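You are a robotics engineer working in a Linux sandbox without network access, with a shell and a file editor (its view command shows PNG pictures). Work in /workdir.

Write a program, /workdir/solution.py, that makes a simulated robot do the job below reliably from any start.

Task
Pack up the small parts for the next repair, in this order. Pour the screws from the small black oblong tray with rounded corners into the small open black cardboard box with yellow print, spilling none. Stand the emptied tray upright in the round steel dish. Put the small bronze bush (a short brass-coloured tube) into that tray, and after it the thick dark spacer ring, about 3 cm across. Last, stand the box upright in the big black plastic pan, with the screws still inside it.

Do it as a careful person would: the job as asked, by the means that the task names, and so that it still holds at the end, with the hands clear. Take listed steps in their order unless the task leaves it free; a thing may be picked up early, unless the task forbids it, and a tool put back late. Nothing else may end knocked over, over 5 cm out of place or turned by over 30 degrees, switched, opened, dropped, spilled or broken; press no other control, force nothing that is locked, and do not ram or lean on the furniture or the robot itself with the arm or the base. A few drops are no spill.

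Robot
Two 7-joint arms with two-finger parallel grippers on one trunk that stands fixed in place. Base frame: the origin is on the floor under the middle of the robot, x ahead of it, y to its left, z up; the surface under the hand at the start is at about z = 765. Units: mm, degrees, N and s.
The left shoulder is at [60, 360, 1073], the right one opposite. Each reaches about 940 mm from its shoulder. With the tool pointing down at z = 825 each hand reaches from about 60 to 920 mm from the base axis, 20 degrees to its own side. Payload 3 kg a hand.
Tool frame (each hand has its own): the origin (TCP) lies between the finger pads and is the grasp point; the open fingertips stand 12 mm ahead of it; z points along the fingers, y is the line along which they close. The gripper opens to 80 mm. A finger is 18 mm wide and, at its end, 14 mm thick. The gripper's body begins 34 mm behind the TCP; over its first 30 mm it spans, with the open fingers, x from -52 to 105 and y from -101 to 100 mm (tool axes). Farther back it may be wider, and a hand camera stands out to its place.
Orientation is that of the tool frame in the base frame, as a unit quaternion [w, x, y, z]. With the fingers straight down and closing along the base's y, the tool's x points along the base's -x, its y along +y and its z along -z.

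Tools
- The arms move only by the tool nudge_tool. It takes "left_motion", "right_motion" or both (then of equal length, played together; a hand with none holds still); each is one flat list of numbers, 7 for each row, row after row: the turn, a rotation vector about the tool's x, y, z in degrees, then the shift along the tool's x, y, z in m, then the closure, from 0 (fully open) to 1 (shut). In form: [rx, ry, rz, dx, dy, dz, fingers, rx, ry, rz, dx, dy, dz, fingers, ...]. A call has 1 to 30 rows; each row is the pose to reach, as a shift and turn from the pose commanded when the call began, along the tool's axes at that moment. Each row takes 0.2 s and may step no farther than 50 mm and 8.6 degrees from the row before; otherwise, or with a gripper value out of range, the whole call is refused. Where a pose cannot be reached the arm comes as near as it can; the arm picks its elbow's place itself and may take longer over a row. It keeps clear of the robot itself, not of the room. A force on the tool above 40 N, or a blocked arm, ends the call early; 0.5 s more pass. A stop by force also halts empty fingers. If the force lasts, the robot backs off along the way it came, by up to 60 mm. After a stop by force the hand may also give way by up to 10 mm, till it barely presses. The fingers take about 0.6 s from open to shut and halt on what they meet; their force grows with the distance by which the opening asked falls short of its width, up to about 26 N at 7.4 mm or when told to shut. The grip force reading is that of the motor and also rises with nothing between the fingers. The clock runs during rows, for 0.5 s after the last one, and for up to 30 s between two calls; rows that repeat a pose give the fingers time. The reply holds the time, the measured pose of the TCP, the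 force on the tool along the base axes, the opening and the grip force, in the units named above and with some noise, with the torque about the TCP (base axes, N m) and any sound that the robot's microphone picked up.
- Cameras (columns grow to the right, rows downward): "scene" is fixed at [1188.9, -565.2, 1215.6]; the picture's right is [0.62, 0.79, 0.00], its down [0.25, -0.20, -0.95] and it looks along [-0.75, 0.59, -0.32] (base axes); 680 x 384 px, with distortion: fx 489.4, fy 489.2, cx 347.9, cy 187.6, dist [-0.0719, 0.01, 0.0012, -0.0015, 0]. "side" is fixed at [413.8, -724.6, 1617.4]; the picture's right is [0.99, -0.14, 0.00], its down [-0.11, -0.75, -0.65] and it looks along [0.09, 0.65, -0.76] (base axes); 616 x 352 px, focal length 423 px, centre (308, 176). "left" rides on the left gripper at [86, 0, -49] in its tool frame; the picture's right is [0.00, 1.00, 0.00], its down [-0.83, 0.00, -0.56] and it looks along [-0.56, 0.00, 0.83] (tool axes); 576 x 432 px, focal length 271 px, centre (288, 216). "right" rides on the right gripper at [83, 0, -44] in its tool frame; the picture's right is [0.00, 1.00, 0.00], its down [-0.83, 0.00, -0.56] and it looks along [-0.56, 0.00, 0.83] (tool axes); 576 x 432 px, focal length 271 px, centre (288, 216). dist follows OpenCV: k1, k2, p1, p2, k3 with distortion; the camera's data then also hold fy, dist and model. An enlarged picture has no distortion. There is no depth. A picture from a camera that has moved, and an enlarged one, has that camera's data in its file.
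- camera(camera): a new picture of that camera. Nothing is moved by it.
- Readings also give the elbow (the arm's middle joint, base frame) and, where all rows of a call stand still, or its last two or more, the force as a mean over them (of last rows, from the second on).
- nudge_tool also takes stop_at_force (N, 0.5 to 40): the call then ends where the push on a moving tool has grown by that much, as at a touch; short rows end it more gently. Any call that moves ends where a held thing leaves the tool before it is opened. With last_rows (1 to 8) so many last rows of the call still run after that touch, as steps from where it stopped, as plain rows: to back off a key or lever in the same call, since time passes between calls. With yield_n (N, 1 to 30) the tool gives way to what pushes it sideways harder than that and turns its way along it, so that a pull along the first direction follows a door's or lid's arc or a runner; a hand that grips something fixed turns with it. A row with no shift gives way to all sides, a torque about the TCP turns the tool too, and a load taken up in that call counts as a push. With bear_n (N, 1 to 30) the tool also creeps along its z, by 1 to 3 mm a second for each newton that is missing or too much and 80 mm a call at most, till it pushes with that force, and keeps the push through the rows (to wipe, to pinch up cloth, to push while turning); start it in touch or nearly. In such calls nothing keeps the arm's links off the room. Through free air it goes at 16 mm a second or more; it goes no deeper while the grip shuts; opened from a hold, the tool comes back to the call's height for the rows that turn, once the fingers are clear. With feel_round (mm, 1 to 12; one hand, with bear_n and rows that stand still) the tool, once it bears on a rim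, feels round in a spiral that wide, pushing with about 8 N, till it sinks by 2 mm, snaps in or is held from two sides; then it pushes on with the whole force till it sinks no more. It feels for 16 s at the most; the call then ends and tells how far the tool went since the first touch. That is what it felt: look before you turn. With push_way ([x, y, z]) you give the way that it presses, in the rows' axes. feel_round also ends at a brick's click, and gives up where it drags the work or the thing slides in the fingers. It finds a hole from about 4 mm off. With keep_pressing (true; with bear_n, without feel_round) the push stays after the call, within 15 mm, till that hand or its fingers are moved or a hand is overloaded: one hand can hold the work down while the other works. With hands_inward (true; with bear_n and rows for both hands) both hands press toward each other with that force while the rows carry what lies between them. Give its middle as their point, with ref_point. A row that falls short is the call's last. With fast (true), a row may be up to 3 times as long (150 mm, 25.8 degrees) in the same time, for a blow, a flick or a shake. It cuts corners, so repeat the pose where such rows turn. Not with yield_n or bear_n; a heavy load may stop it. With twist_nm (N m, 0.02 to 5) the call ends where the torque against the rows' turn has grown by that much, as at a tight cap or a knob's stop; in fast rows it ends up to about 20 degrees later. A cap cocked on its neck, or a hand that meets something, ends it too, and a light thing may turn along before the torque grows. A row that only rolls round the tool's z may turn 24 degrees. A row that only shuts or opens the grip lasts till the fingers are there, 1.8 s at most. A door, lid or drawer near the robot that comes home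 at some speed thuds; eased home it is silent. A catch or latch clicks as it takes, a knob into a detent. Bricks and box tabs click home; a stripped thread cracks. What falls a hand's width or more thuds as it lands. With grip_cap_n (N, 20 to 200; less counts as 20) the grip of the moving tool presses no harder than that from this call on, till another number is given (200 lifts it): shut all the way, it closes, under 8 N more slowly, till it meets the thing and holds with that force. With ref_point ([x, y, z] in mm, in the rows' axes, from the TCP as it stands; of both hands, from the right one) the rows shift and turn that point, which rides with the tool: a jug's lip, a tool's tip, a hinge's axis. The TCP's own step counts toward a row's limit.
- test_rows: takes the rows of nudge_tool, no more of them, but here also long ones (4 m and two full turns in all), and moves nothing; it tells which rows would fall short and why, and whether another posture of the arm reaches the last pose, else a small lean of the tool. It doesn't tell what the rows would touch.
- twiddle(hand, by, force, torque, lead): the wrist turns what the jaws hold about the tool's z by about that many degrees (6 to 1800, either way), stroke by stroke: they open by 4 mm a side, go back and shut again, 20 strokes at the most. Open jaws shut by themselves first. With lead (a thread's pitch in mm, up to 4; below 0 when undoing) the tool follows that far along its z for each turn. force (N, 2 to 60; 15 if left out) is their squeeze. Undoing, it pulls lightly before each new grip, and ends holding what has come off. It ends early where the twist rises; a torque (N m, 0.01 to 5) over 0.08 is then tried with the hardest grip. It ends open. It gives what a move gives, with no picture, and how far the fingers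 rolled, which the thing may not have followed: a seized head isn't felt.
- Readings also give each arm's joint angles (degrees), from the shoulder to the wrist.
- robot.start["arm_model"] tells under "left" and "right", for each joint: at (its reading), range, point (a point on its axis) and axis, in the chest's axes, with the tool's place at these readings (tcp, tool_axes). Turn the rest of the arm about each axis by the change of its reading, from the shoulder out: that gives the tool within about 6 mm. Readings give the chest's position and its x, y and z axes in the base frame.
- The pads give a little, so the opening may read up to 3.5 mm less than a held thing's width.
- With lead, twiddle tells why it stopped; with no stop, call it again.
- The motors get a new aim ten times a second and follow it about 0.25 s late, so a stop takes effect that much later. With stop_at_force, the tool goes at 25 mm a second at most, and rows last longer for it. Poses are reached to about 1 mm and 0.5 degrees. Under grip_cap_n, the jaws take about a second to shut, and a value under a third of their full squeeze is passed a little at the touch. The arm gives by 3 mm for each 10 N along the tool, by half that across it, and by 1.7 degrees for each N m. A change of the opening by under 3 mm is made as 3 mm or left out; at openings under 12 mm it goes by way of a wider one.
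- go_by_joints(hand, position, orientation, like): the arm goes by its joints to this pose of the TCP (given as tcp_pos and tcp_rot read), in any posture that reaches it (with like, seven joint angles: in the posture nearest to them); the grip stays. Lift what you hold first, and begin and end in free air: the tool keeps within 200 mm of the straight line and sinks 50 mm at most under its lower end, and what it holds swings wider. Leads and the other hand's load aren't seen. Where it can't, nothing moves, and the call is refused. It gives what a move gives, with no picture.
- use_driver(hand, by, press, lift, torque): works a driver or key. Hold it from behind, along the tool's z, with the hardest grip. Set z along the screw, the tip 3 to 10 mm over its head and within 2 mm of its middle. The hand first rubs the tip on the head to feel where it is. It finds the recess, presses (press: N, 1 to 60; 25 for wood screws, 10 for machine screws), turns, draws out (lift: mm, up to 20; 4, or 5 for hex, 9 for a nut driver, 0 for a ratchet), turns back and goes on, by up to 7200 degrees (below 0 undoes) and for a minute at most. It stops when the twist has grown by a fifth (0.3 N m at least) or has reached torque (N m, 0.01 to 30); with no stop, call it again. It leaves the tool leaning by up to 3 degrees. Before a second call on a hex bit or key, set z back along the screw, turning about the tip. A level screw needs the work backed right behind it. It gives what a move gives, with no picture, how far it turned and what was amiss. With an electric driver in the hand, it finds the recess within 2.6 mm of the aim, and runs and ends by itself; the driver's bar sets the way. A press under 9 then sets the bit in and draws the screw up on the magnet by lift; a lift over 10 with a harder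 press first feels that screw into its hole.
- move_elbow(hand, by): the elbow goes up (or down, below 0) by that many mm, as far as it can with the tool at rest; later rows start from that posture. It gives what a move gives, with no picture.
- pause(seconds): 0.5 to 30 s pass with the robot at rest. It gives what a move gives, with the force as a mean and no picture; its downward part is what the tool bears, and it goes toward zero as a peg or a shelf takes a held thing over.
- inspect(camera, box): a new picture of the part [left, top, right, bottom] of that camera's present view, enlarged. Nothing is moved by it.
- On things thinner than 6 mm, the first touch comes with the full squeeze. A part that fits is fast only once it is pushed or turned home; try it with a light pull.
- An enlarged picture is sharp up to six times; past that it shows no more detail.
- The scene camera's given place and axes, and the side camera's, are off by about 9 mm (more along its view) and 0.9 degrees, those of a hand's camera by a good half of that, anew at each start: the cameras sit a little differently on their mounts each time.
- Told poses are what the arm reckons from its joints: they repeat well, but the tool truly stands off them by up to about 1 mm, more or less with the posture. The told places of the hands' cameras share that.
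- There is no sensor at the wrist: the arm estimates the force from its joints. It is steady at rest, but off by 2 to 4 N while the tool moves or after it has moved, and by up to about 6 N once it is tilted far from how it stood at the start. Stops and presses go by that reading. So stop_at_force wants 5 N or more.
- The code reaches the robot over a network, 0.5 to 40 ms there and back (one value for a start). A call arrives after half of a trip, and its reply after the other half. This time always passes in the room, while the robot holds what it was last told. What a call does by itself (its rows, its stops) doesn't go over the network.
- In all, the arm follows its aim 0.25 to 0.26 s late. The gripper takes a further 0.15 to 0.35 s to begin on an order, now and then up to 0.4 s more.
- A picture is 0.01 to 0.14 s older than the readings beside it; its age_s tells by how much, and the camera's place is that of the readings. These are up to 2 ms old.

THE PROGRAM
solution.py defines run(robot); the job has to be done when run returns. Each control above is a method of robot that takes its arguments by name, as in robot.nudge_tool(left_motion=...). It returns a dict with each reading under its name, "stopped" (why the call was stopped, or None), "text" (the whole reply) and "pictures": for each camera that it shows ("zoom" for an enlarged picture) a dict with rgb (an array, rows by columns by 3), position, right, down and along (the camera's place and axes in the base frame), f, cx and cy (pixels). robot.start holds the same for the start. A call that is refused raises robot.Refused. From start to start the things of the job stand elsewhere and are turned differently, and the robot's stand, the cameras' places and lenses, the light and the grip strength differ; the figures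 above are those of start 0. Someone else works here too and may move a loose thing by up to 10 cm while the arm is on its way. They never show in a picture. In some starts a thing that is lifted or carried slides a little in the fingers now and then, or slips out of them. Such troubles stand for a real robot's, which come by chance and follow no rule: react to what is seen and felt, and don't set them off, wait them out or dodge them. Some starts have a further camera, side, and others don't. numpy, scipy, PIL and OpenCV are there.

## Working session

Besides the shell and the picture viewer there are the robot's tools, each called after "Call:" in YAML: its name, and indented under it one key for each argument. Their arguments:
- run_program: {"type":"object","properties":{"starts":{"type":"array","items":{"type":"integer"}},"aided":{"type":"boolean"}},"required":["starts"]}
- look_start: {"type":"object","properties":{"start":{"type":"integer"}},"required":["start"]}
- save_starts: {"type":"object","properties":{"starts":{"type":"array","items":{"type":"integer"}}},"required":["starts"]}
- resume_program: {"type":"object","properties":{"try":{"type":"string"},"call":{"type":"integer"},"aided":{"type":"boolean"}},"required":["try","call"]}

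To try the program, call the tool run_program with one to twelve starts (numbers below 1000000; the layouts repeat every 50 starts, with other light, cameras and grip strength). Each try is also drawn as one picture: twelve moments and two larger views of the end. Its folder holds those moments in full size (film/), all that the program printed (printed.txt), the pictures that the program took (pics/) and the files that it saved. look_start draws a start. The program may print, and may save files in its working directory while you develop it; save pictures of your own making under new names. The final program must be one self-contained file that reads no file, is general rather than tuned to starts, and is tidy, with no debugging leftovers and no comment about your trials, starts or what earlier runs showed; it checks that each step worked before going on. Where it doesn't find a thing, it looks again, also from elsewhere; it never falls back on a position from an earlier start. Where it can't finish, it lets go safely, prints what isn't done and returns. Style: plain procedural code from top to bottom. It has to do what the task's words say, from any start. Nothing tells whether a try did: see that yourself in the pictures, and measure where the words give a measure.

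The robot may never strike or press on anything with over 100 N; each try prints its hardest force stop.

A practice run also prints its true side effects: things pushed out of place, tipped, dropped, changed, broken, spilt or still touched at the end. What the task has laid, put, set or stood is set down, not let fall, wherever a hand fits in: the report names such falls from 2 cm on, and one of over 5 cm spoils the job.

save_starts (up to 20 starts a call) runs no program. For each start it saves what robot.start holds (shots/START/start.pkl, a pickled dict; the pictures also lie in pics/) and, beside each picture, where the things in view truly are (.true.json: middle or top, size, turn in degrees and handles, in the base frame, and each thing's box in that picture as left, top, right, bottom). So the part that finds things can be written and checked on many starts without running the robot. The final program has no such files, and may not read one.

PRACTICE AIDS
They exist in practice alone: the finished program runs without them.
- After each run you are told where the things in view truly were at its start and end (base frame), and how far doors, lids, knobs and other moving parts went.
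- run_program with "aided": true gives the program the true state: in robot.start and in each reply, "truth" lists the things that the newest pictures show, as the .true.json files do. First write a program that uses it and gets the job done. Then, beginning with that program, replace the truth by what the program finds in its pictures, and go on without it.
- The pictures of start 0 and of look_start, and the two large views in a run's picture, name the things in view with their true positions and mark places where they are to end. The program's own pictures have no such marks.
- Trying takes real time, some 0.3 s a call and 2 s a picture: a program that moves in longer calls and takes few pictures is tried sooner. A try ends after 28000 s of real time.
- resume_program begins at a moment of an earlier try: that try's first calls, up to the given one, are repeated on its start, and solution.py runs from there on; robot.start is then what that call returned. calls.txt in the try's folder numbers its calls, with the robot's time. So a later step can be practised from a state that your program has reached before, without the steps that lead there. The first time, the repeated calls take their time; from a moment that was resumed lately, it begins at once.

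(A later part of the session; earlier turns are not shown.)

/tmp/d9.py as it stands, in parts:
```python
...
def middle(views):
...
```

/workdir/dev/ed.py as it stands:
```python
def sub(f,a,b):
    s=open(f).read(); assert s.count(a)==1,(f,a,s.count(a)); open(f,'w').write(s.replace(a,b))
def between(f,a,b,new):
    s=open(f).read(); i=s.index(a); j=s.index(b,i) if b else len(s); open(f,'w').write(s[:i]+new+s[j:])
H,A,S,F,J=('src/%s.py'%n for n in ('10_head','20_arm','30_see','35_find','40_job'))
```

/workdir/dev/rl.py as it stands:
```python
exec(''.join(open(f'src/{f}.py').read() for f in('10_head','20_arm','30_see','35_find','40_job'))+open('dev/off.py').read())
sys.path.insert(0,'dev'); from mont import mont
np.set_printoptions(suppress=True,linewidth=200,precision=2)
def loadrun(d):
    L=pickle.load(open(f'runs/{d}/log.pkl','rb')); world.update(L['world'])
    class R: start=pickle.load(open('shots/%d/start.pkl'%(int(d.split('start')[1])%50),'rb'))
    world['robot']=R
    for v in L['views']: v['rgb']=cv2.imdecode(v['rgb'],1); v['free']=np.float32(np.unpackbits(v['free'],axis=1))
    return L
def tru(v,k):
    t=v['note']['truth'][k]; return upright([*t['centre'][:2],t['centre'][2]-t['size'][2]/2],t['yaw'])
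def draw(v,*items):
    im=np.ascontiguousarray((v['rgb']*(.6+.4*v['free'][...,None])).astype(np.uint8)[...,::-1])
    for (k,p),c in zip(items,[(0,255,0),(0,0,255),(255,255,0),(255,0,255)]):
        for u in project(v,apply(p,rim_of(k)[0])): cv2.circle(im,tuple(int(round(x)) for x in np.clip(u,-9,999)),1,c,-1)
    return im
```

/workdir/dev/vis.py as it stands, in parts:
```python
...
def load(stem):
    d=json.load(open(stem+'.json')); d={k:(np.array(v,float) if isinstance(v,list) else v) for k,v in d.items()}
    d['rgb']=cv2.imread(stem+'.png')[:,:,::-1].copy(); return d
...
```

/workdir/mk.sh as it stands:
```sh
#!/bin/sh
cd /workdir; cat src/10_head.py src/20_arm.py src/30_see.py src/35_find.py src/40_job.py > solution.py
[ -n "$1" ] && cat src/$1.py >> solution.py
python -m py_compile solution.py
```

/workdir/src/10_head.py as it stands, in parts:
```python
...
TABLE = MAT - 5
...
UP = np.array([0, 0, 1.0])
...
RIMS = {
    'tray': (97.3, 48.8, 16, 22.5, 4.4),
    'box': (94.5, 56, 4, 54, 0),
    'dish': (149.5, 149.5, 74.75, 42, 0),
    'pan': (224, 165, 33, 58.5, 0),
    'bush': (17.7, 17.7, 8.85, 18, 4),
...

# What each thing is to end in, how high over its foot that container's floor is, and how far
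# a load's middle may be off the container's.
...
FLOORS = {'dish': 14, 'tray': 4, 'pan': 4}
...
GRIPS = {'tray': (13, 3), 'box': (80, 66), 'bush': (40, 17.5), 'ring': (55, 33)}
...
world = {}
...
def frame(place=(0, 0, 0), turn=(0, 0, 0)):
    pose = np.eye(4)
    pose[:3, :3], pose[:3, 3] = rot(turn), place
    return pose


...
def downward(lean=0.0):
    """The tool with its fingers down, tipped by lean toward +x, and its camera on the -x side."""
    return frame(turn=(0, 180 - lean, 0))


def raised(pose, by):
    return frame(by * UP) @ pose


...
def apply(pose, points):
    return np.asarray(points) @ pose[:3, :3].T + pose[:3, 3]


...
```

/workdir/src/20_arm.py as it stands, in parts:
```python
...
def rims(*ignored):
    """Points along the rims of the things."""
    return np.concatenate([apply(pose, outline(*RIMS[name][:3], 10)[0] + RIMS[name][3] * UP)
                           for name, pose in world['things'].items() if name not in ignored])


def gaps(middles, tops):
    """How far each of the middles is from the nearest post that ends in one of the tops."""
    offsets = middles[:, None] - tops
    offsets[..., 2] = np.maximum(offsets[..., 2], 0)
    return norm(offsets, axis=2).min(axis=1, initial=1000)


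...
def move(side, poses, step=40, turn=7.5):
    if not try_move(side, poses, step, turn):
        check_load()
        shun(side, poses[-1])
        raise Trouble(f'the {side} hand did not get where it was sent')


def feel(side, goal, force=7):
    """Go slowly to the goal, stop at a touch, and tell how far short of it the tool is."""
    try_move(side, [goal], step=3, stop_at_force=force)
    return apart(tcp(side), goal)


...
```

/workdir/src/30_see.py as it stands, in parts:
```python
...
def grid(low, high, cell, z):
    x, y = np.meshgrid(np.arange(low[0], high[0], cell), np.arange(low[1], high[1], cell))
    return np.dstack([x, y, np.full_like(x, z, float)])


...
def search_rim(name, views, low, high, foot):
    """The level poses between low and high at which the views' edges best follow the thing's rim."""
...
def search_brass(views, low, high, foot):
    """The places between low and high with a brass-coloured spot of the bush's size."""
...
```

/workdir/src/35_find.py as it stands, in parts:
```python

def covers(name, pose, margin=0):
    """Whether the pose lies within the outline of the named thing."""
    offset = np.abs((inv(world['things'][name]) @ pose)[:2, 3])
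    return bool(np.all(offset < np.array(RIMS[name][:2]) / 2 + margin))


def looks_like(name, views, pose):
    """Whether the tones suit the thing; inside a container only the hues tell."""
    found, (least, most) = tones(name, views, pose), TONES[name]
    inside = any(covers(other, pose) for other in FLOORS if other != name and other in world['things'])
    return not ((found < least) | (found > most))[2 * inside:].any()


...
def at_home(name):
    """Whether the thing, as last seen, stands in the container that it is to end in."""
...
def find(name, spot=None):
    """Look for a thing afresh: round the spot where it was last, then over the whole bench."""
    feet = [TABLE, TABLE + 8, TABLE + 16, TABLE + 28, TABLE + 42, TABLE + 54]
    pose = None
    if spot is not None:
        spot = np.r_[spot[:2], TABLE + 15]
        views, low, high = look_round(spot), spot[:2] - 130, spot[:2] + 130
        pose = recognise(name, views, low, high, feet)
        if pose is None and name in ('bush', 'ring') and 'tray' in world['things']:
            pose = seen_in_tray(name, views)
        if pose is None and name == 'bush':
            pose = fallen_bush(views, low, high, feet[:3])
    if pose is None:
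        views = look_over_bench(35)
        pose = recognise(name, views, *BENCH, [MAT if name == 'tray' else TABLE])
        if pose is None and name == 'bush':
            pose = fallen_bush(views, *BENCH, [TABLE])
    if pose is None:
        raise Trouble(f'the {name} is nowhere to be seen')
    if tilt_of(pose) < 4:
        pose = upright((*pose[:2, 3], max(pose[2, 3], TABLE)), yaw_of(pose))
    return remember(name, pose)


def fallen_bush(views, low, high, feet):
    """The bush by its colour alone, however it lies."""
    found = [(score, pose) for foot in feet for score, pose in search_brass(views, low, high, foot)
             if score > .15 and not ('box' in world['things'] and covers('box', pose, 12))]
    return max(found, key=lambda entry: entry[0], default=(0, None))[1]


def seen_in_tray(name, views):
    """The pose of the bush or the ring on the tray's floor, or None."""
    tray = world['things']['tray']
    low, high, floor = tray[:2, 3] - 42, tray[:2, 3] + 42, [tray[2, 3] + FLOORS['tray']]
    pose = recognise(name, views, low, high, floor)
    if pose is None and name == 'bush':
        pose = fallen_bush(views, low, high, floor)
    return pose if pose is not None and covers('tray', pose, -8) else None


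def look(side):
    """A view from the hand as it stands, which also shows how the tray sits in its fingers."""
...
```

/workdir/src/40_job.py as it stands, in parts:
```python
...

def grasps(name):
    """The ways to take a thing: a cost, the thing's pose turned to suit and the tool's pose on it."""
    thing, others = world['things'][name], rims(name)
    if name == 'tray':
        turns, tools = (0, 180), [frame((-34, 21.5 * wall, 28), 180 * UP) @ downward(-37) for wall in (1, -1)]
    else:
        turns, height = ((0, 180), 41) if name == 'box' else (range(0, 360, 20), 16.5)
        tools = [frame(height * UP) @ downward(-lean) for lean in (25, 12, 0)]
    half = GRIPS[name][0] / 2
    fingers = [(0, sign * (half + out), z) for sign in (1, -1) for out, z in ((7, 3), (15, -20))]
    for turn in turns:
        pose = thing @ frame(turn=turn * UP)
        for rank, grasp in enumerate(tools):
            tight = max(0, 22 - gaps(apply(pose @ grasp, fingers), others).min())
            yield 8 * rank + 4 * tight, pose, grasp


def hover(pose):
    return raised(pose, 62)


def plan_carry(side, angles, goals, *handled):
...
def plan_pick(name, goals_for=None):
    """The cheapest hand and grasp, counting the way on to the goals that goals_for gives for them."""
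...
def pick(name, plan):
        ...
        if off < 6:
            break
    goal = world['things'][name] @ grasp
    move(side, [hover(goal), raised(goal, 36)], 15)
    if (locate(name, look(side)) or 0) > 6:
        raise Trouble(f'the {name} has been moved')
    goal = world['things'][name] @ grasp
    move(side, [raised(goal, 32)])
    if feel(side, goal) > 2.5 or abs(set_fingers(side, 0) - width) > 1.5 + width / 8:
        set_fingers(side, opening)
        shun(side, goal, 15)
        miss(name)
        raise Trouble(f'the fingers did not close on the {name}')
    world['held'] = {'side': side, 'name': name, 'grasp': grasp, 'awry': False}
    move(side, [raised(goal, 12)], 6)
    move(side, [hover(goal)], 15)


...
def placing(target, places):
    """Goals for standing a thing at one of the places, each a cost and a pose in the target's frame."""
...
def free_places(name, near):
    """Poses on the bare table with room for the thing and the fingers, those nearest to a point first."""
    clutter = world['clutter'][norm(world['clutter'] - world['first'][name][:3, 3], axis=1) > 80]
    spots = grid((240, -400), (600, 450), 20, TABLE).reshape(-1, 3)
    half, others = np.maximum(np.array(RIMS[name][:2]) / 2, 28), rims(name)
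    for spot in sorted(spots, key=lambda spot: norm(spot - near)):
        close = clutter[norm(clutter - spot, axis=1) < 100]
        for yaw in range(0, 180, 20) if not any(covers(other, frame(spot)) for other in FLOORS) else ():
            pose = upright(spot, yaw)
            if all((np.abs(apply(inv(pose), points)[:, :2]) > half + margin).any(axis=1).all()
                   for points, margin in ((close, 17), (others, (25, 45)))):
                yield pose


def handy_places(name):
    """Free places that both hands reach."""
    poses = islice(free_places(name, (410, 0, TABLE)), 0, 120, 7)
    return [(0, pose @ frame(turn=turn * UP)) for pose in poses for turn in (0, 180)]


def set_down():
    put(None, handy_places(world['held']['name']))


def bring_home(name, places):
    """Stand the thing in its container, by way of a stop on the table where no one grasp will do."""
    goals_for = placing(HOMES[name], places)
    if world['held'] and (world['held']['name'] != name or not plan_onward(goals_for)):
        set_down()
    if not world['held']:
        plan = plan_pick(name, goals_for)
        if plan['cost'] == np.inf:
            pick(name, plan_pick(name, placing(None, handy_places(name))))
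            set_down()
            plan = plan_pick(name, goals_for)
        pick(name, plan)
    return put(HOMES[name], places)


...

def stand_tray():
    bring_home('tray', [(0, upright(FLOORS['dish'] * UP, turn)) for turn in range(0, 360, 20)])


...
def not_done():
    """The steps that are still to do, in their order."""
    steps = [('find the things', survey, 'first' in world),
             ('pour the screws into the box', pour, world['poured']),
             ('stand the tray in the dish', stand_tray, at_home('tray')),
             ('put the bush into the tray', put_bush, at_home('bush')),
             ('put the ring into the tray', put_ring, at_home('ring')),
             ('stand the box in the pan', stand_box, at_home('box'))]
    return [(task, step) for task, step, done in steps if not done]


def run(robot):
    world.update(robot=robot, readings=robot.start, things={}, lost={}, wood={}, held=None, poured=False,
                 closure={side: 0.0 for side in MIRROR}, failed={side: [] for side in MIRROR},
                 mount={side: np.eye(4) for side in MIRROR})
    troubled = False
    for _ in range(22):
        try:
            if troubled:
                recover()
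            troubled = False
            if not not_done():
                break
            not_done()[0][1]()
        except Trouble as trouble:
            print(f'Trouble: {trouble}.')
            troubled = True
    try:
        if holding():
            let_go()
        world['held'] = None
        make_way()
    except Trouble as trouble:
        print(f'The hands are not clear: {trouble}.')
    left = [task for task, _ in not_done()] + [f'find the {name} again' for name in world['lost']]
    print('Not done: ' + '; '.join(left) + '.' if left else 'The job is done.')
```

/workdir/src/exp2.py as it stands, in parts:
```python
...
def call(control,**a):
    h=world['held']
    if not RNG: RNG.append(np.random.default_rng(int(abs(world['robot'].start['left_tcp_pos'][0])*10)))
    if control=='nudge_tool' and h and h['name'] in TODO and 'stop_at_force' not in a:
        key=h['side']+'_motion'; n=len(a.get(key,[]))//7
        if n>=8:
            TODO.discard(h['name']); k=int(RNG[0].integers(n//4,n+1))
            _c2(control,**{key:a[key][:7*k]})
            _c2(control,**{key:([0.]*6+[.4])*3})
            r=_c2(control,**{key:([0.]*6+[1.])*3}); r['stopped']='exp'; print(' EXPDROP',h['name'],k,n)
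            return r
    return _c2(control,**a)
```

Call:
run_program:
  starts: [51,53,58,61,65,72]
  aided: true

```text
start 51: the program ran to its end; ended at 708 s after 589 calls; force stops 0; side effects: none; picture: runs/022_start51/film.png
truly, at the start (base frame, mm): screw tray middle [900.0, 74.0, 776.0], turned -28.0 degrees; box of wood screws middle [415.0, -93.0, 786.0], turned -37.0 degrees; screw middle [888.0, 72.0, 772.0], turned -4.0 degrees; screw middle [924.0, 59.0, 772.0], turned 46.0 degrees; steel parts dish middle [330.0, 154.0, 781.0], turned 33.0 degrees; bronze bush middle [269.0, -29.0, 769.0], turned 63.0 degrees; spacer ring middle [378.0, 474.0, 766.0], turned -35.0 degrees; drain pan middle [461.0, -406.0, 789.0], turned -45.0 degrees; compressor shaft middle [626.0, 304.0, 878.0], turned to -0.0 degrees (shut 0.0, open 360.0); compressor middle [630.0, 311.0, 820.0], turned -90.0 degrees; socket wrench middle [584.0, 200.0, 768.0], turned 4.0 degrees; cold chisel middle [679.0, 234.0, 770.0], turned 1.0 degrees; hook pick middle [647.0, 169.0, 769.0], turned -32.0 degrees; 8 mm spanner middle [711.0, 174.0, 767.0], turned 147.0 degrees; short socket middle [765.0, 211.0, 776.0], turned 5.0 degrees; screwdriver middle [720.0, -101.0, 778.0], turned 17.0 degrees
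truly, at the end (base frame, mm): screw tray middle [459.0, 66.0, 771.0], turned 121.0 degrees; box of wood screws middle [415.0, -93.0, 786.0], turned -37.0 degrees; steel parts dish middle [329.0, 153.0, 781.0], turned 34.0 degrees; bronze bush middle [439.0, 37.0, 769.0], turned 88.0 degrees; spacer ring middle [378.0, 474.0, 766.0], turned -35.0 degrees; drain pan middle [461.0, -406.0, 789.0], turned -45.0 degrees
truly, parts that move: compressor shaft turns from 0 (shut) to 360 (open) degrees: -0 at the start, -0 to -0 on the way, -0 at the end; puller left jaw turns from -8 (shut) to 30 (open) degrees: -0 at the start, -0 to 0.4 on the way, 0.4 at the end; puller tip slides from -50 (shut) to 20 (open) mm: -0 at the start, -0 to -0 on the way, -0 at the end; long nose pliers handle turns from 0 (shut) to 32 (open) degrees: 0 at the start, 0 to 0 on the way, 0 at the end; pulley bearing turns from 0 (shut) to 360 (open) degrees: -0 at the start, -0 to -0 on the way, -0 at the end; puller right jaw turns from -8 (shut) to 30 (open) degrees: -0 at the start, -0 to 0.4 on the way, 0.4 at the end; puller screw turns from 0 (shut) to 360 (open) degrees: -0 at the start, -0 to -0 on the way, -0 at the end; straight circlip pliers handle turns from 0 (shut) to 32 (open) degrees: 0 at the start, 0 to 0 on the way, 0 at the end
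tray left 108 ; bush right 14 ;  EXPDROP bush 12 16
Trouble: the bush has slipped out of the fingers.
 dropped bush [309.0, 131.0, 783.0] 0 tcp [313. 133. 871.]
bush right 41 ; Trouble: the fingers did not close on the bush.
bush right 52 ; Trouble: the fingers did not close on the bush.
bush right 53 ;  MOVED tray [ 1  0 53] 0.0 258.4 nudge_tool (67, 32)
 MOVED tray [ 28 -27  -9] -69.0 262.3 nudge_tool (9, 33)
 none tray 42
 MOVED tray [-40  69  49] 0.0 265.0 nudge_tool (123, 33)
 none tray 43
 MOVED tray [134 -13  71] 0.0 268.1 nudge_tool (133, 33)
 none tray 44
 MOVED tray [-109   86   -1] 0.0 270.6 nudge_tool (172, 32)
 none tray 45
 MOVED tray [ 132 -223    0] 0.0 274.2 nudge_tool (230, 33)
 none tray 46
Trouble: the tray is not where it was.
Trouble: the tray is nowhere to be seen.
Trouble: the tray is nowhere to be seen.
Trouble: the tray is nowhere to be seen.
Trouble: the tray is nowhere to be seen.
Trouble: the tray is nowhere to be seen.
Trouble: the tray is nowhere to be seen.
Trouble: the tray is nowhere to be seen.
Trouble: the tray is nowhere to be seen.
Trouble: the tray is nowhere to be seen.
Trouble: the tray is nowhere to be seen.
Trouble: the tray is nowhere to be seen.
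Trouble: the tray is nowhere to be seen.
Trouble: the tray is nowhere to be seen.
Trouble: the tray is nowhere to be seen.
Trouble: the tray is nowhere to be seen.
 REACH right hand would fall short: row 4, 5, 6, 7, 8, 9 (row 4: the arm would meet the other arm; short by 6.0 mm and 3.0 degrees; another posture of the arm reaches the last pose) None
 MOVED tray [ -23   26 -145] 90.0 692.3 nudge_tool (145, 33)
 MOVED tray [  0   1 -30] 0.0 696.1 nudge_tool (39, 33)
Not done: put the bush into the tray; put the ring into the tray; stand the box in the pan; find the tray again.
END (59, -145, 11, 0) (-15, 32, 9, 0) (391, -141, 6, 0) (-254, 189, 26, 0)

start 53: the program ran to its end; ended at 360 s after 199 calls; force stops 0; side effects: none; picture: runs/022_start53/film.png
truly, at the start (base frame, mm): screw tray middle [900.0, -26.0, 776.0], turned -28.0 degrees; box of wood screws middle [496.0, -105.0, 786.0], turned -78.0 degrees; screw middle [875.0, -8.0, 772.0], turned 76.0 degrees; screw middle [888.0, -28.0, 772.0], turned -4.0 degrees; screw middle [908.0, -20.0, 772.0], turned 146.0 degrees; screw middle [924.0, -41.0, 772.0], turned 46.0 degrees; steel parts dish middle [345.0, 96.0, 781.0], turned 68.0 degrees; bronze bush middle [368.0, -121.0, 769.0], turned -65.0 degrees; spacer ring middle [404.0, 237.0, 766.0], turned 158.0 degrees; drain pan middle [326.0, -361.0, 789.0], turned 94.0 degrees; compressor shaft middle [626.0, 204.0, 878.0], turned to -0.0 degrees (shut 0.0, open 360.0); compressor middle [630.0, 211.0, 820.0], turned -90.0 degrees; socket wrench middle [584.0, 100.0, 768.0], turned 4.0 degrees; cold chisel middle [679.0, 134.0, 770.0], turned 1.0 degrees; hook pick middle [647.0, 69.0, 769.0], turned -32.0 degrees; screwdriver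 middle [720.0, -201.0, 778.0], turned 17.0 degrees
truly, at the end (base frame, mm): screw tray middle [345.0, 94.0, 785.0], turned 60.0 degrees; box of wood screws middle [326.0, -364.0, 790.0], turned 94.0 degrees; screw middle [317.0, -349.0, 770.0], turned -177.0 degrees; screw middle [307.0, -367.0, 770.0], turned -28.0 degrees; screw middle [334.0, -372.0, 774.0], turned -126.0 degrees; screw middle [316.0, -360.0, 770.0], turned 158.0 degrees; steel parts dish middle [345.0, 96.0, 781.0], turned 68.0 degrees; bronze bush middle [363.0, 124.0, 787.0], turned -64.0 degrees; spacer ring middle [341.0, 86.0, 784.0], turned 59.0 degrees; drain pan middle [326.0, -361.0, 789.0], turned 94.0 degrees
truly, parts that move: compressor shaft turns from 0 (shut) to 360 (open) degrees: -0 at the start, -0 to -0 on the way, -0 at the end; long nose pliers handle turns from 0 (shut) to 32 (open) degrees: 0 at the start, 0 to 0 on the way, 0 at the end; puller tip slides from -50 (shut) to 20 (open) mm: -0 at the start, -0 to -0 on the way, 0 at the end; puller right jaw turns from -8 (shut) to 30 (open) degrees: -0 at the start, -0 to -0 on the way, 0 at the end; puller left jaw turns from -8 (shut) to 30 (open) degrees: -0 at the start, -0 to -0 on the way, 0 at the end; puller screw turns from 0 (shut) to 360 (open) degrees: -0 at the start, -0 to -0 on the way, 0 at the end
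tray left 49 ; bush left 14 ;  EXPDROP bush 4 16
Trouble: the bush has slipped out of the fingers.
 dropped bush [361.0, -87.0, 769.0] 0 tcp [362. -87. 870.]
bush left 13 ; ring right 13 ;  EXPDROP ring 7 16
Trouble: the ring has slipped out of the fingers.
 dropped ring [395.0, 208.0, 766.0] 180 tcp [379. 175. 870.]
ring right 13 ; box left 21 ; The job is done.
END (-2, -1, 25, 0) (35, -1, 13, 0) (-9, -1, 10, 180) (-3, 0, 30, 0)

start 58: the program ran to its end; ended at 634 s after 277 calls; force stops 0; side effects: none; picture: runs/022_start58/film.png
truly, at the start (base frame, mm): screw tray middle [900.0, 74.0, 776.0], turned -28.0 degrees; box of wood screws middle [334.0, -89.0, 786.0], turned -43.0 degrees; screw middle [908.0, 80.0, 772.0], turned 146.0 degrees; steel parts dish middle [389.0, 96.0, 781.0], turned -116.0 degrees; bronze bush middle [477.0, -117.0, 769.0], turned -26.0 degrees; spacer ring middle [432.0, 509.0, 766.0], turned -89.0 degrees; drain pan middle [415.0, -390.0, 789.0], turned -99.0 degrees; compressor shaft middle [626.0, 304.0, 878.0], turned to -0.0 degrees (shut 0.0, open 360.0); screwdriver middle [720.0, -101.0, 778.0], turned 17.0 degrees; compressor middle [630.0, 311.0, 820.0], turned -90.0 degrees; socket wrench middle [584.0, 200.0, 768.0], turned 4.0 degrees; long nose pliers handle middle [732.0, -128.0, 770.0], turned to 0.0 degrees (shut 0.0, open 32.0); long nose pliers middle [745.0, -141.0, 770.0], turned 14.0 degrees; hook pick middle [647.0, 169.0, 769.0], turned -32.0 degrees; cold chisel middle [679.0, 233.0, 770.0], turned 1.0 degrees
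truly, at the end (base frame, mm): screw tray middle [390.0, 95.0, 785.0], turned 40.0 degrees; box of wood screws middle [358.0, -79.0, 786.0], turned -61.0 degrees; screw middle [360.0, -64.0, 766.0], turned 30.0 degrees; screw middle [341.0, -65.0, 766.0], turned 118.0 degrees; steel parts dish middle [389.0, 96.0, 781.0], turned -116.0 degrees; bronze bush middle [433.0, 36.0, 769.0], turned 44.0 degrees; spacer ring middle [432.0, 509.0, 766.0], turned -89.0 degrees; drain pan middle [415.0, -390.0, 789.0], turned -99.0 degrees
truly, parts that move: compressor shaft turns from 0 (shut) to 360 (open) degrees: -0 at the start, -0 to -0 on the way, -0 at the end; long nose pliers handle turns from 0 (shut) to 32 (open) degrees: 0 at the start, 0 to 0 on the way, 0 at the end; puller left jaw turns from -8 (shut) to 30 (open) degrees: -0 at the start, -0 to 0.1 on the way, 0.1 at the end; puller tip slides from -50 (shut) to 20 (open) mm: -0 at the start, -0 to -0 on the way, -0 at the end; pulley bearing turns from 0 (shut) to 360 (open) degrees: -0 at the start, -0 to -0 on the way, -0 at the end; puller right jaw turns from -8 (shut) to 30 (open) degrees: -0 at the start, -0 to -0 on the way, 0 at the end; puller screw turns from 0 (shut) to 360 (open) degrees: -0 at the start, -0 to -0 on the way, -0 at the end; straight circlip pliers handle turns from 0 (shut) to 32 (open) degrees: 0 at the start, 0 to 0 on the way, 0 at the end
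box left 110 ; tray left 109 ; bush right 13 ;  EXPDROP bush 8 16
Trouble: the bush has slipped out of the fingers.
 dropped bush [433.0, 36.0, 769.0] 180 tcp [439.  -6. 871.]
 err bush find [ 268. -198.    0.] tilt 0 180
bush right 13 ;  err bush locate [ 267. -199.    0.] tilt 0 180
 err bush locate [ 270. -198.    0.] tilt 0 180
Trouble: the fingers did not close on the bush.
 err bush find [ 269. -197.    0.] tilt 0 180
bush right 13 ;  err bush locate [ 309. -181.    0.] tilt 0 180
Trouble: the bush has been moved.
bush right 13 ;  err bush locate [ 267. -198.    0.] tilt 0 180
Trouble: the bush has been moved.
bush right 13 ;  err bush locate [ 309. -182.    0.] tilt 0 180
Trouble: the bush has been moved.
bush right 13 ;  err bush locate [ 266. -198.    0.] tilt 0 180
Trouble: the bush has been moved.
bush right 13 ;  err bush locate [ 271. -163.    0.] tilt 0 180
Trouble: the bush has been moved.
bush right 13 ;  err bush locate [ 267. -199.    0.] tilt 0 180
Trouble: the bush has been moved.
bush right 13 ;  err bush locate [ 274. -161.    0.] tilt 0 180
Trouble: the bush has been moved.
bush right 13 ;  err bush locate [ 268. -199.    0.] tilt 0 180
Trouble: the bush has been moved.
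bush right 13 ;  err bush locate [ 308. -182.    0.] tilt 0 180
Trouble: the bush has been moved.
bush right 13 ;  err bush locate [ 267. -198.    0.] tilt 0 180
Trouble: the bush has been moved.
bush right 13 ;  err bush locate [ 274. -161.    0.] tilt 0 180
Trouble: the bush has been moved.
bush right 13 ;  err bush locate [ 268. -199.    0.] tilt 0 180
Trouble: the bush has been moved.
bush right 13 ;  err bush locate [ 275. -161.    0.] tilt 0 180
Trouble: the bush has been moved.
bush right 13 ;  err bush locate [ 268. -199.    0.] tilt 0 180
Trouble: the bush has been moved.
bush right 13 ;  err bush locate [ 309. -182.    0.] tilt 0 180
Trouble: the bush has been moved.
bush right 13 ;  err bush locate [ 268. -199.    0.] tilt 0 180
Trouble: the bush has been moved.
bush right 13 ;  err bush locate [ 308. -182.    0.] tilt 0 180
Trouble: the bush has been moved.
Not done: put the bush into the tray; put the ring into the tray; stand the box in the pan.
END (0, 1, 25, 0) (-5, -73, -5, 180) (298, 290, -8, 0) (-298, -105, 26, 0)

start 61: the program ran to its end; ended at 385 s after 219 calls; force stops 0; side effects: none; picture: runs/022_start61/film.png
truly, at the start (base frame, mm): screw tray middle [900.0, -26.0, 776.0], turned -28.0 degrees; box of wood screws middle [421.0, -147.0, 786.0], turned 42.0 degrees; screw middle [924.0, -41.0, 772.0], turned 46.0 degrees; steel parts dish middle [339.0, 60.0, 781.0], turned 36.0 degrees; bronze bush middle [330.0, -134.0, 769.0], turned -147.0 degrees; spacer ring middle [287.0, 279.0, 766.0], turned -19.0 degrees; drain pan middle [395.0, -425.0, 789.0], turned -21.0 degrees; compressor shaft middle [626.0, 204.0, 878.0], turned to -0.0 degrees (shut 0.0, open 360.0); compressor middle [630.0, 211.0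, 820.0], turned -90.0 degrees; socket wrench middle [584.0, 100.0, 768.0], turned 4.0 degrees; cold chisel middle [679.0, 134.0, 770.0], turned 1.0 degrees; hook pick middle [647.0, 69.0, 769.0], turned -32.0 degrees; 8 mm spanner middle [711.0, 74.0, 767.0], turned 147.0 degrees; short socket middle [765.0, 111.0, 776.0], turned 5.0 degrees; clutch plate middle [794.0, 237.0, 775.0], turned -80.0 degrees; screwdriver middle [720.0, -201.0, 778.0], turned 17.0 degrees
truly, at the end (base frame, mm): screw tray middle [338.0, 60.0, 785.0], turned 60.0 degrees; box of wood screws middle [393.0, -424.0, 790.0], turned -21.0 degrees; screw middle [420.0, -414.0, 770.0], turned -18.0 degrees; screw middle [418.0, -404.0, 770.0], turned -15.0 degrees; screw middle [385.0, -414.0, 770.0], turned 59.0 degrees; screw middle [405.0, -408.0, 770.0], turned 121.0 degrees; steel parts dish middle [339.0, 60.0, 781.0], turned 36.0 degrees; bronze bush middle [355.0, 90.0, 787.0], turned -132.0 degrees; spacer ring middle [331.0, 53.0, 784.0], turned 8.0 degrees; drain pan middle [395.0, -425.0, 789.0], turned -21.0 degrees
truly, parts that move: compressor shaft turns from 0 (shut) to 360 (open) degrees: -0 at the start, -0 to -0 on the way, -0 at the end; long nose pliers handle turns from 0 (shut) to 32 (open) degrees: 0 at the start, 0 to 0 on the way, 0 at the end; puller tip slides from -50 (shut) to 20 (open) mm: -0 at the start, -0 to -0 on the way, -0 at the end; puller right jaw turns from -8 (shut) to 30 (open) degrees: -0 at the start, -0 to -0 on the way, 0 at the end; puller left jaw turns from -8 (shut) to 30 (open) degrees: -0 at the start, -0 to 0.4 on the way, 0.4 at the end; puller screw turns from 0 (shut) to 360 (open) degrees: -0 at the start, -0 to -0 on the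 way, -0 at the end; straight circlip pliers handle turns from 0 (shut) to 32 (open) degrees: 0 at the start, 0 to 0 on the way, 0 at the end
box right 38 ; tray left 35 ; bush left 13 ;  EXPDROP bush 4 16
Trouble: the bush has slipped out of the fingers.
 dropped bush [332.0, -101.0, 769.0] 0 tcp [ 332. -100.  869.]
bush left 14 ; ring right 13 ;  EXPDROP ring 7 16
Trouble: the ring has slipped out of the fingers.
 dropped ring [308.0, 184.0, 766.0] 0 tcp [307. 184. 869.]
ring right 13 ; box right 18 ; The job is done.
END (-1, 1, 25, 0) (34, 0, 13, 0) (-10, 3, 10, 0) (-2, 0, 30, 0)

start 65: the program ran to its end; ended at 372 s after 215 calls; force stops 0; side effects: none; picture: runs/022_start65/film.png
truly, at the start (base frame, mm): screw tray middle [850.0, -76.0, 776.0], turned -28.0 degrees; box of wood screws middle [402.0, -205.0, 786.0], turned 162.0 degrees; steel parts dish middle [303.0, 24.0, 781.0], turned -84.0 degrees; bronze bush middle [240.0, -227.0, 769.0], turned 10.0 degrees; spacer ring middle [445.0, 252.0, 766.0], turned -155.0 degrees; drain pan middle [392.0, -541.0, 789.0], turned -88.0 degrees
truly, at the end (base frame, mm): screw tray middle [302.0, 27.0, 785.0], turned -60.0 degrees; box of wood screws middle [393.0, -538.0, 790.0], turned 93.0 degrees; screw middle [406.0, -528.0, 770.0], turned 40.0 degrees; screw middle [379.0, -524.0, 770.0], turned -162.0 degrees; screw middle [380.0, -565.0, 770.0], turned -138.0 degrees; steel parts dish middle [303.0, 24.0, 781.0], turned -84.0 degrees; bronze bush middle [318.0, -4.0, 787.0], turned 120.0 degrees; spacer ring middle [297.0, 36.0, 784.0], turned 178.0 degrees; drain pan middle [392.0, -541.0, 789.0], turned -88.0 degrees
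truly, parts that move: compressor shaft turns from 0 (shut) to 360 (open) degrees: -0 at the start, -0 to -0 on the way, -0 at the end; straight circlip pliers handle turns from 0 (shut) to 32 (open) degrees: 0 at the start, 0 to 0 on the way, 0 at the end; long nose pliers handle turns from 0 (shut) to 32 (open) degrees: 0 at the start, 0 to 0 on the way, 0 at the end; puller right jaw turns from -8 (shut) to 30 (open) degrees: -0 at the start, -0 to -0 on the way, -0 at the end; puller tip slides from -50 (shut) to 20 (open) mm: -0 at the start, -0 to -0 on the way, -0 at the end; puller left jaw turns from -8 (shut) to 30 (open) degrees: -0 at the start, -0 to -0 on the way, -0 at the end; puller screw turns from 0 (shut) to 360 (open) degrees: -0 at the start, -0 to -0 on the way, -0 at the end; second case latch turns from 0 (shut) to 100 (open) degrees: -0 at the start, -0 to -0 on the way, -0 at the end
tray right 39 ;  err box locate [-1.  5.  0.] tilt 0 0
bush left 13 ;  EXPDROP bush 6 16
Trouble: the bush has slipped out of the fingers.
 dropped bush [266.0, -120.0, 769.0] 90 tcp [ 263. -147.  869.]
bush left 14 ; Trouble: the fingers did not close on the bush.
bush left 15 ; ring right 13 ;  EXPDROP ring 13 16
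Trouble: the ring has slipped out of the fingers.
 dropped ring [311.0, 52.0, 802.0] 0 tcp [312.  52. 870.]
ring right 33 ; box right 19 ; The job is done.
END (-3, -1, 25, 0) (35, -2, 13, 90) (-10, 0, 10, 0) (-3, 1, 30, 0)

start 72: the program ran to its end; ended at 695 s after 418 calls; force stops 0; side effects: none; picture: runs/022_start72/film.png
truly, at the start (base frame, mm): screw tray middle [900.0, 24.0, 776.0], turned -28.0 degrees; box of wood screws middle [368.0, -230.0, 786.0], turned 44.0 degrees; screw middle [888.0, 22.0, 772.0], turned -4.0 degrees; screw middle [908.0, 30.0, 772.0], turned 146.0 degrees; steel parts dish middle [319.0, 95.0, 781.0], turned -1.0 degrees; bronze bush middle [404.0, -5.0, 769.0], turned -99.0 degrees; spacer ring middle [490.0, 340.0, 766.0], turned -176.0 degrees; drain pan middle [430.0, -482.0, 789.0], turned -28.0 degrees; compressor shaft middle [626.0, 254.0, 878.0], turned to -0.0 degrees (shut 0.0, open 360.0); compressor middle [630.0, 261.0, 820.0], turned -90.0 degrees; cold chisel middle [679.0, 183.0, 770.0], turned 1.0 degrees; short socket middle [765.0, 161.0, 776.0], turned 5.0 degrees; 8 mm spanner middle [711.0, 124.0, 767.0], turned 147.0 degrees; hook pick middle [647.0, 119.0, 769.0], turned -32.0 degrees; socket wrench middle [584.0, 150.0, 768.0], turned 4.0 degrees; circlip middle [802.0, 153.0, 766.0], turned -150.0 degrees
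truly, at the end (base frame, mm): screw tray middle [316.0, 96.0, 785.0], turned 122.0 degrees; box of wood screws middle [359.0, -140.0, 786.0], turned 0.0 degrees; steel parts dish middle [318.0, 92.0, 781.0], turned 2.0 degrees; bronze bush middle [344.0, 45.0, 783.0], turned -59.0 degrees; spacer ring middle [490.0, 340.0, 766.0], turned -176.0 degrees; drain pan middle [430.0, -482.0, 789.0], turned -28.0 degrees
truly, parts that move: compressor shaft turns from 0 (shut) to 360 (open) degrees: -0 at the start, -0 to -0 on the way, -0 at the end; long nose pliers handle turns from 0 (shut) to 32 (open) degrees: 0 at the start, 0 to 0 on the way, 0 at the end; puller tip slides from -50 (shut) to 20 (open) mm: -0 at the start, -0 to -0 on the way, 0 at the end; puller right jaw turns from -8 (shut) to 30 (open) degrees: -0 at the start, -0 to 0.2 on the way, 0.2 at the end; puller screw turns from 0 (shut) to 360 (open) degrees: -0 at the start, -0 to -0 on the way, 0 at the end; puller left jaw turns from -8 (shut) to 30 (open) degrees: -0 at the start, -0 to 0.2 on the way, 0.2 at the end; straight circlip pliers handle turns from 0 (shut) to 32 (open) degrees: 0 at the start, 0 to 0 on the way, 0 at the end; second case latch turns from 0 (shut) to 100 (open) degrees: -0 at the start, -0 to -0 on the way, -0 at the end
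box left 49 ; tray left 46 ; bush right 14 ;  EXPDROP bush 10 22
Trouble: the bush has slipped out of the fingers.
 dropped bush [342.0, 48.0, 783.0] 90 tcp [362.  46. 870.]
bush right 64 ; Trouble: the fingers did not close on the bush.
bush right 69 ;  err bush locate [ 1.5 -3.5  2. ] tilt 0 90
 none bush 39
Trouble: the fingers did not close on the bush.
bush right 71 ; Trouble: the fingers did not close on the bush.
bush right 71 ; Trouble: the fingers did not close on the bush.
bush right 74 ; Trouble: the fingers did not close on the bush.
bush left 70 ;  err bush locate [ 1.5 -4.5  2. ] tilt 0 90
 err bush locate [ 1.5 -4.5  2. ] tilt 0 90
Trouble: the fingers did not close on the bush.
bush right 74 ; Trouble: the fingers did not close on the bush.
bush right 76 ; Trouble: the fingers did not close on the bush.
bush left 78 ;  err bush locate [ 0.5 -4.5  2. ] tilt 0 90
 err bush locate [ 0.5 -4.5  2. ] tilt 0 90
Trouble: the fingers did not close on the bush.
bush right 77 ;  err bush locate [ 2.5 -3.5  2. ] tilt 0 90
 err bush locate [ 2.5 -3.5  2. ] tilt 0 90
Trouble: the fingers did not close on the bush.
bush left 77 ;  err bush locate [ 0.5 -2.5  2. ] tilt 0 90
 err bush locate [ 1.5 -2.5  2. ] tilt 0 90
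Trouble: the fingers did not close on the bush.
bush left 65 ; Trouble: the fingers did not close on the bush.
bush right 76 ; Trouble: the fingers did not close on the bush.
bush left 76 ; Trouble: the fingers did not close on the bush.
bush right 68 ;  err bush locate [ 0.5 -2.5  2. ] tilt 0 90
Trouble: the fingers did not close on the bush.
bush right 71 ;  err bush locate [-15.5 -11.3   2. ] tilt 0 90
Trouble: the bush has been moved.
bush right 49 ;  err bush locate [ -25.5 -136.3    2. ] tilt 0 90
Trouble: the bush has been moved.
bush right 18 ;  none bush 111
Trouble: the bush is not where it should be.
Not done: put the bush into the tray; put the ring into the tray; stand the box in the pan; find the bush again.
END (-2, 4, 25, 0) (-58, 3, 9, 90) (115, -277, -8, 0) (-223, 269, 26, 0)
```

```bash
cd /workdir; cat > /tmp/b2.py <<'E'
import pickle,numpy as np,glob,cv2
from numpy.linalg import inv,norm
np.set_printoptions(precision=0,suppress=True,linewidth=200)
N={'tray':'screw tray','box':'box of wood screws','ring':'spacer ring','bush':'bronze bush'}
n=0
for f in sorted(glob.glob('runs/01[3-9]_start*/log.pkl')+glob.glob('runs/02[01]_start*/log.pkl')):
    L=pickle.load(open(f,'rb')); out=[]; prev=None
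    if not isinstance(L,dict): continue
    n+=1
    for e in L['log']:
        if e[7]:
            b=[t for t in (e[6] or []) if t['name']==N[e[7]]]
            if not b: continue
            s=0 if norm(e[2][:3,3]-b[0]['centre'])<norm(e[3][:3,3]-b[0]['centre']) else 1
            T=e[2+s]; d=(inv(T)@np.r_[b[0]['centre'],1])[:3]; o=e[4+s]
            if prev is not None and prev[2]==e[7] and norm(d-prev[0])>2.6 and o<prev[1]+3 and not (e[7]=='box' and prev[1]>70 and o<68 and norm(d-prev[0])<8): out.append('%s t%.0f d%.0f%s z%.0f'%(e[7],e[1],norm(d-prev[0]),'!' if o<prev[1]-10 or o<1.3 else '',T[2,3]))
            prev=(d,o,e[7])
        else: prev=None
    if out: print(f.split('/')[1],' | '.join(out))
print(n)
E
python /tmp/b2.py
```

```text
014_start1 tray t146 d3 z870 | tray t168 d6 z895
014_start2 box t137 d72! z869 | tray t174 d3 z869 | tray t192 d3 z908 | tray t202 d4 z897
014_start3 tray t93 d6 z870
017_start2 box t87 d39! z839 | box t88 d31! z870 | box t92 d67! z838 | tray t143 d3 z908 | tray t160 d3 z861 | box t288 d3 z887
017_start4 tray t98 d4 z907
017_start6 tray t126 d62! z854 | tray t182 d4 z908
017_start7 tray t86 d3! z806 | tray t128 d3 z869 | tray t138 d6 z908 | box t322 d80! z874 | box t327 d300! z887
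018_start10 tray t126 d3 z859
018_start11 tray t122 d3 z855 | tray t152 d5 z860
018_start12 tray t97 d3 z870
018_start13 tray t123 d3 z874
018_start17 tray t127 d4 z871
018_start19 tray t156 d3 z858
019_start14 box t87 d63! z860
019_start20 tray t140 d4 z908
019_start21 tray t100 d3 z903
019_start26 bush t154 d4 z843
020_start29 box t87 d51! z852 | tray t187 d3 z890 | tray t192 d3 z903 | bush t246 d3 z822
020_start30 tray t120 d4 z868 | tray t145 d4 z859 | bush t186 d3 z843
020_start34 tray t164 d3 z868
021_start39 tray t92 d3 z868
021_start40 tray t98 d4 z870 | ring t227 d5 z842 | box t266 d83! z877
021_start42 box t93 d29 z826 | box t156 d29! z853 | tray t252 d5 z911
021_start44 tray t138 d3 z911
021_start45 tray t170 d4 z902
55
```

```bash
cd /workdir && cat dev/mont.py; cat > /tmp/c3.py <<'E'
exec(open('dev/rl.py').read())
L=loadrun('022_start58')
V=[(i,v) for i,v in enumerate(L['views']) if 'look_round' in v['note']['by']]
print([i for i,v in V])
vs=[v for i,v in V[:3]]
b=tru(vs[0],'bush'); world['things']=vs[0]['note']['things']
cv2.imwrite('/tmp/a.png',np.hstack([draw(v,('bush',b)) for v in vs]))
print(b[:3,3],[(round(s,2),p[:3,3]) for s,p in search_brass(vs,b[:2,3]-130,b[:2,3]+130,760)])
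for v in vs: print([(round(s,2),p[:3,3]) for s,p in search_brass([v],b[:2,3]-130,b[:2,3]+130,760)][:2])
print([(round(s,2),p[:3,3]) for s,p in search_rim('bush',vs,b[:2,3]-130,b[:2,3]+130,760)])
E
python /tmp/c3.py
```

```text
import sys,cv2,numpy as np
def mont(files,cols,out,scale=1.0):
    ims=[cv2.imread(f) if isinstance(f,str) else f for f in files]
    h=max(i.shape[0] for i in ims); w=max(i.shape[1] for i in ims)
    rows=(len(ims)+cols-1)//cols
    M=np.zeros((rows*h,cols*w,3),np.uint8)
    for k,i in enumerate(ims):
        M[k//cols*h:k//cols*h+i.shape[0],k%cols*w:k%cols*w+i.shape[1]]=i
    if scale!=1: M=cv2.resize(M,None,fx=scale,fy=scale,interpolation=cv2.INTER_AREA if scale<1 else cv2.INTER_CUBIC)
    cv2.imwrite(out,M)
if __name__=='__main__':
    mont(sys.argv[4:],int(sys.argv[2]),sys.argv[1],float(sys.argv[3]))
[30, 31, 32, 53, 54, 55]
[433.  36. 760.] [(0.14, array([369., -33., 760.])), (0.11, array([435.,  33., 760.])), (0.04, array([397., -89., 760.])), (0.03, array([377., -46., 760.])), (0.02, array([385., -64., 760.])), (0.01, array([360., -21., 760.]))]
[(0.12, array([372., -34., 760.])), (0.05, array([378., -48., 760.]))]
[(0.17, array([435.,  34., 760.])), (0.02, array([386., -54., 760.]))]
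[(0.28, array([368., -32., 760.])), (0.11, array([435.,  32., 760.]))]
[(0.11, array([433.8,  35.6, 760. ])), (0.08, array([366.6,  75.2, 760. ])), (0.08, array([419.4, 111.2, 760. ])), (0.08, array([340.2, -60.4, 760. ])), (0.08, array([408.6, 122. , 760. ])), (0.07, array([313.8, -53.2, 760. ]))]
```

View /tmp/a.png

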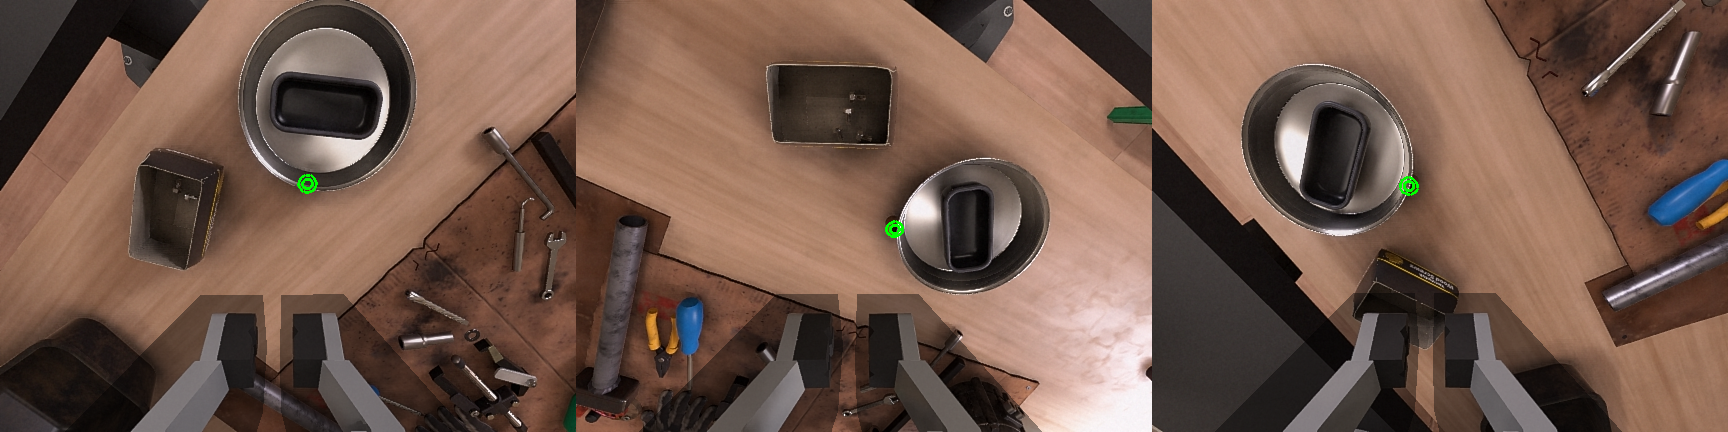

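```bash
cd /workdir && cp -r src src_bak_1300 && cat > /tmp/e1.py <<'E'
exec(open('dev/ed.py').read())
between(J,"def grasps(name):","def hover(pose):",'''def grasps(name):
    """The ways to take a thing: a cost, the thing's pose turned to suit and the tool's pose on it.

    A small part that stands close to a wall may also be taken off its middle.
    """
    thing, others = world['things'][name], rims(name)
    if name == 'tray':
        turns, tools = (0, 180), [frame((-34, 21.5 * wall, 28), 180 * UP) @ downward(-37) for wall in (1, -1)]
    else:
        turns, height = ((0, 180), 41) if name == 'box' else (range(0, 360, 20), 16.5)
        tools = [frame(height * UP) @ downward(-lean) for lean in (25, 12, 0)]
    cramped = name in PARTS and gaps(thing[None, :3, 3], others)[0] < 35
    half = GRIPS[name][0] / 2
    fingers = [(0, sign * (half + out), z) for sign in (1, -1) for out, z in ((7, 3), (15, -20))]
    for turn, (rank, tool), aside in product(turns, enumerate(tools), (0, 5, -5) if cramped else [0]):
        pose, grasp = thing @ frame(turn=turn * UP), frame((aside, 0, 0)) @ tool
        tight = max(0, 22 - gaps(apply(pose @ grasp, fingers), others).min())
        yield 8 * rank + 4 * tight + abs(aside), pose, grasp


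''')
sub(J,"""    if feel(side, goal) > 2.5 or abs(""","""    short = feel(side, goal)
    if short > {'bush': 9, 'ring': 4}.get(name, 2.5) or abs(""")
sub(J,"""'grasp': grasp, 'awry': False}
    move(side, [raised(goal, 12)], 6)""","""'grasp': raised(grasp, short), 'awry': False}
    move(side, [raised(goal, short + 12)], 6)""")
sub(J,'''def bring_home(name, places):''','''def set_aside(name):
    """Take the thing up and stand it on a free place."""
    pick(name, plan_pick(name, placing(None, handy_places(name))))
    set_down()


def bring_home(name, places):''')
sub(J,'''            pick(name, plan_pick(name, placing(None, handy_places(name))))
            set_down()
            plan = plan''','''            set_aside(name)
            plan = plan''')
sub(J,'''def stand_tray():''','''def strays():
    """The parts that have fallen onto the dish's floor beside the tray."""
    things = world['things']
    return [name for name in PARTS if covers('dish', things[name], -12) and not covers('tray', things[name])
            and abs(things[name][2, 3] - things['dish'][2, 3] - FLOORS['dish']) < 8]


def clear_dish():
    """Take a fallen part out of the dish; the tray has to make room for that first."""
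    if world['held']:
        set_down()
    else:
        set_aside('tray' if at_home('tray') else strays()[0])


def stand_tray():''')
sub(J,'''             ('stand the tray in the dish', stand''','''             ('take the fallen parts out of the dish', clear_dish, not world['poured'] or not strays()),
             ('stand the tray in the dish', stand''')
sub(H,"# What each thing is to end in","PARTS = 'bush', 'ring'\n\n# What each thing is to end in")
sub(F,"name in ('bush', 'ring') and","name in PARTS and")
between(S,"def covers(",None,"") if False else None
between(F,"def covers(","def looks_like(",'''
def covers(name, pose, margin=0):
    """Whether the pose lies within the outline of the named thing, widened by the margin."""
    length, width, corner = RIMS[name][:3]
    offset = np.abs((inv(world['things'][name]) @ pose)[:2, 3]) - (length / 2 - corner, width / 2 - corner)
    return bool(norm(np.maximum(offset, 0)) < corner + margin)


''')
between(F,"def fallen_bush(","def seen_in_tray(",'''def fallen_bush(views, low, high, feet):
    """The bush by its colour alone, however it lies; the box's print and the tools have that colour too."""
    tools = other_clutter(*world['first'])
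    found = [(score, pose) for foot in feet for score, pose in search_brass(views, low, high, foot)
             if score > .12 and not ('box' in world['things'] and covers('box', pose, 25))
             and (norm((tools - pose[:3, 3])[:, :2], axis=1) < 15).sum() < 8]
    return max(found, key=lambda entry: entry[0], default=(0, None))[1]


def other_clutter(*names):
    """The clutter on the bench without the named things as they stood at first."""
    clutter = world['clutter']
    for name in names:
        clutter = clutter[norm(clutter - world['first'][name][:3, 3], axis=1) > np.hypot(*RIMS[name][:2]) / 2 + 25]
    return clutter


''')
sub(J,"""    clutter = world['clutter'][norm(world['clutter'] - world['first'][name][:3, 3], axis=1) > 80]
    spots = grid((240, -400), (600, 450), 20, TABLE).reshape(-1, 3)
""","""    clutter, spots = other_clutter(name), grid((240, -400), (600, 450), 20, TABLE).reshape(-1, 3)
""")
E
python /tmp/e1.py; grep -n "first'\|'first" src/*.py | grep -v "^src/\(aid\|cheat\|mech\)"; grep -n "covers(" src/[1-4]*.py
```

```text
src/35_find.py:115:    world['first'] = dict(world['things'])
src/35_find.py:144:    tools = other_clutter(*world['first'])
src/35_find.py:155:        clutter = clutter[norm(clutter - world['first'][name][:3, 3], axis=1) > np.hypot(*RIMS[name][:2]) / 2 + 25]
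src/40_job.py:404:    steps = [('find the things', survey, 'first' in world),
src/35_find.py:3:def covers(name, pose, margin=0):
src/35_find.py:13:    inside = any(covers(other, pose) for other in FLOORS if other != name and other in world['things'])
src/35_find.py:146:             if score > .12 and not ('box' in world['things'] and covers('box', pose, 25))
src/35_find.py:166:    return pose if pose is not None and covers('tray', pose, -8) else None
src/40_job.py:189:        for yaw in range(0, 180, 20) if not any(covers(other, frame(spot)) for other in FLOORS) else ():
src/40_job.py:310:    return [name for name in PARTS if covers('dish', things[name], -12) and not covers('tray', things[name])
```

```bash
cd /workdir && cat > /tmp/e1.py <<'E'
exec(open('dev/ed.py').read())
sub(F,"    tools = other_clutter(*world['first'])\n","    tools = other_clutter(*RIMS) if world['first'] else np.zeros((0, 3))\n")
sub(J,"survey, 'first' in world)","survey, bool(world['first']))")
sub(J,"things={}, lost={}, wood={}, held=None, poured=False,\n                 closure","things={}, first={}, lost={}, wood={}, held=None, poured=False,\n                 closure")
sub('src/exp2.py',"integers(n//4,n+1)","integers(n*6//10,n*9//10+1)")
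E
python /tmp/e1.py; ./mk.sh exp2; awk 'length>120' src/[1-4]*.py
```

```text
        hide(view, apply(pose, np.r_[rim + height * UP, rim + 8 * normals * (name == 'box') - 8 * UP * (name != 'tray')]))
```

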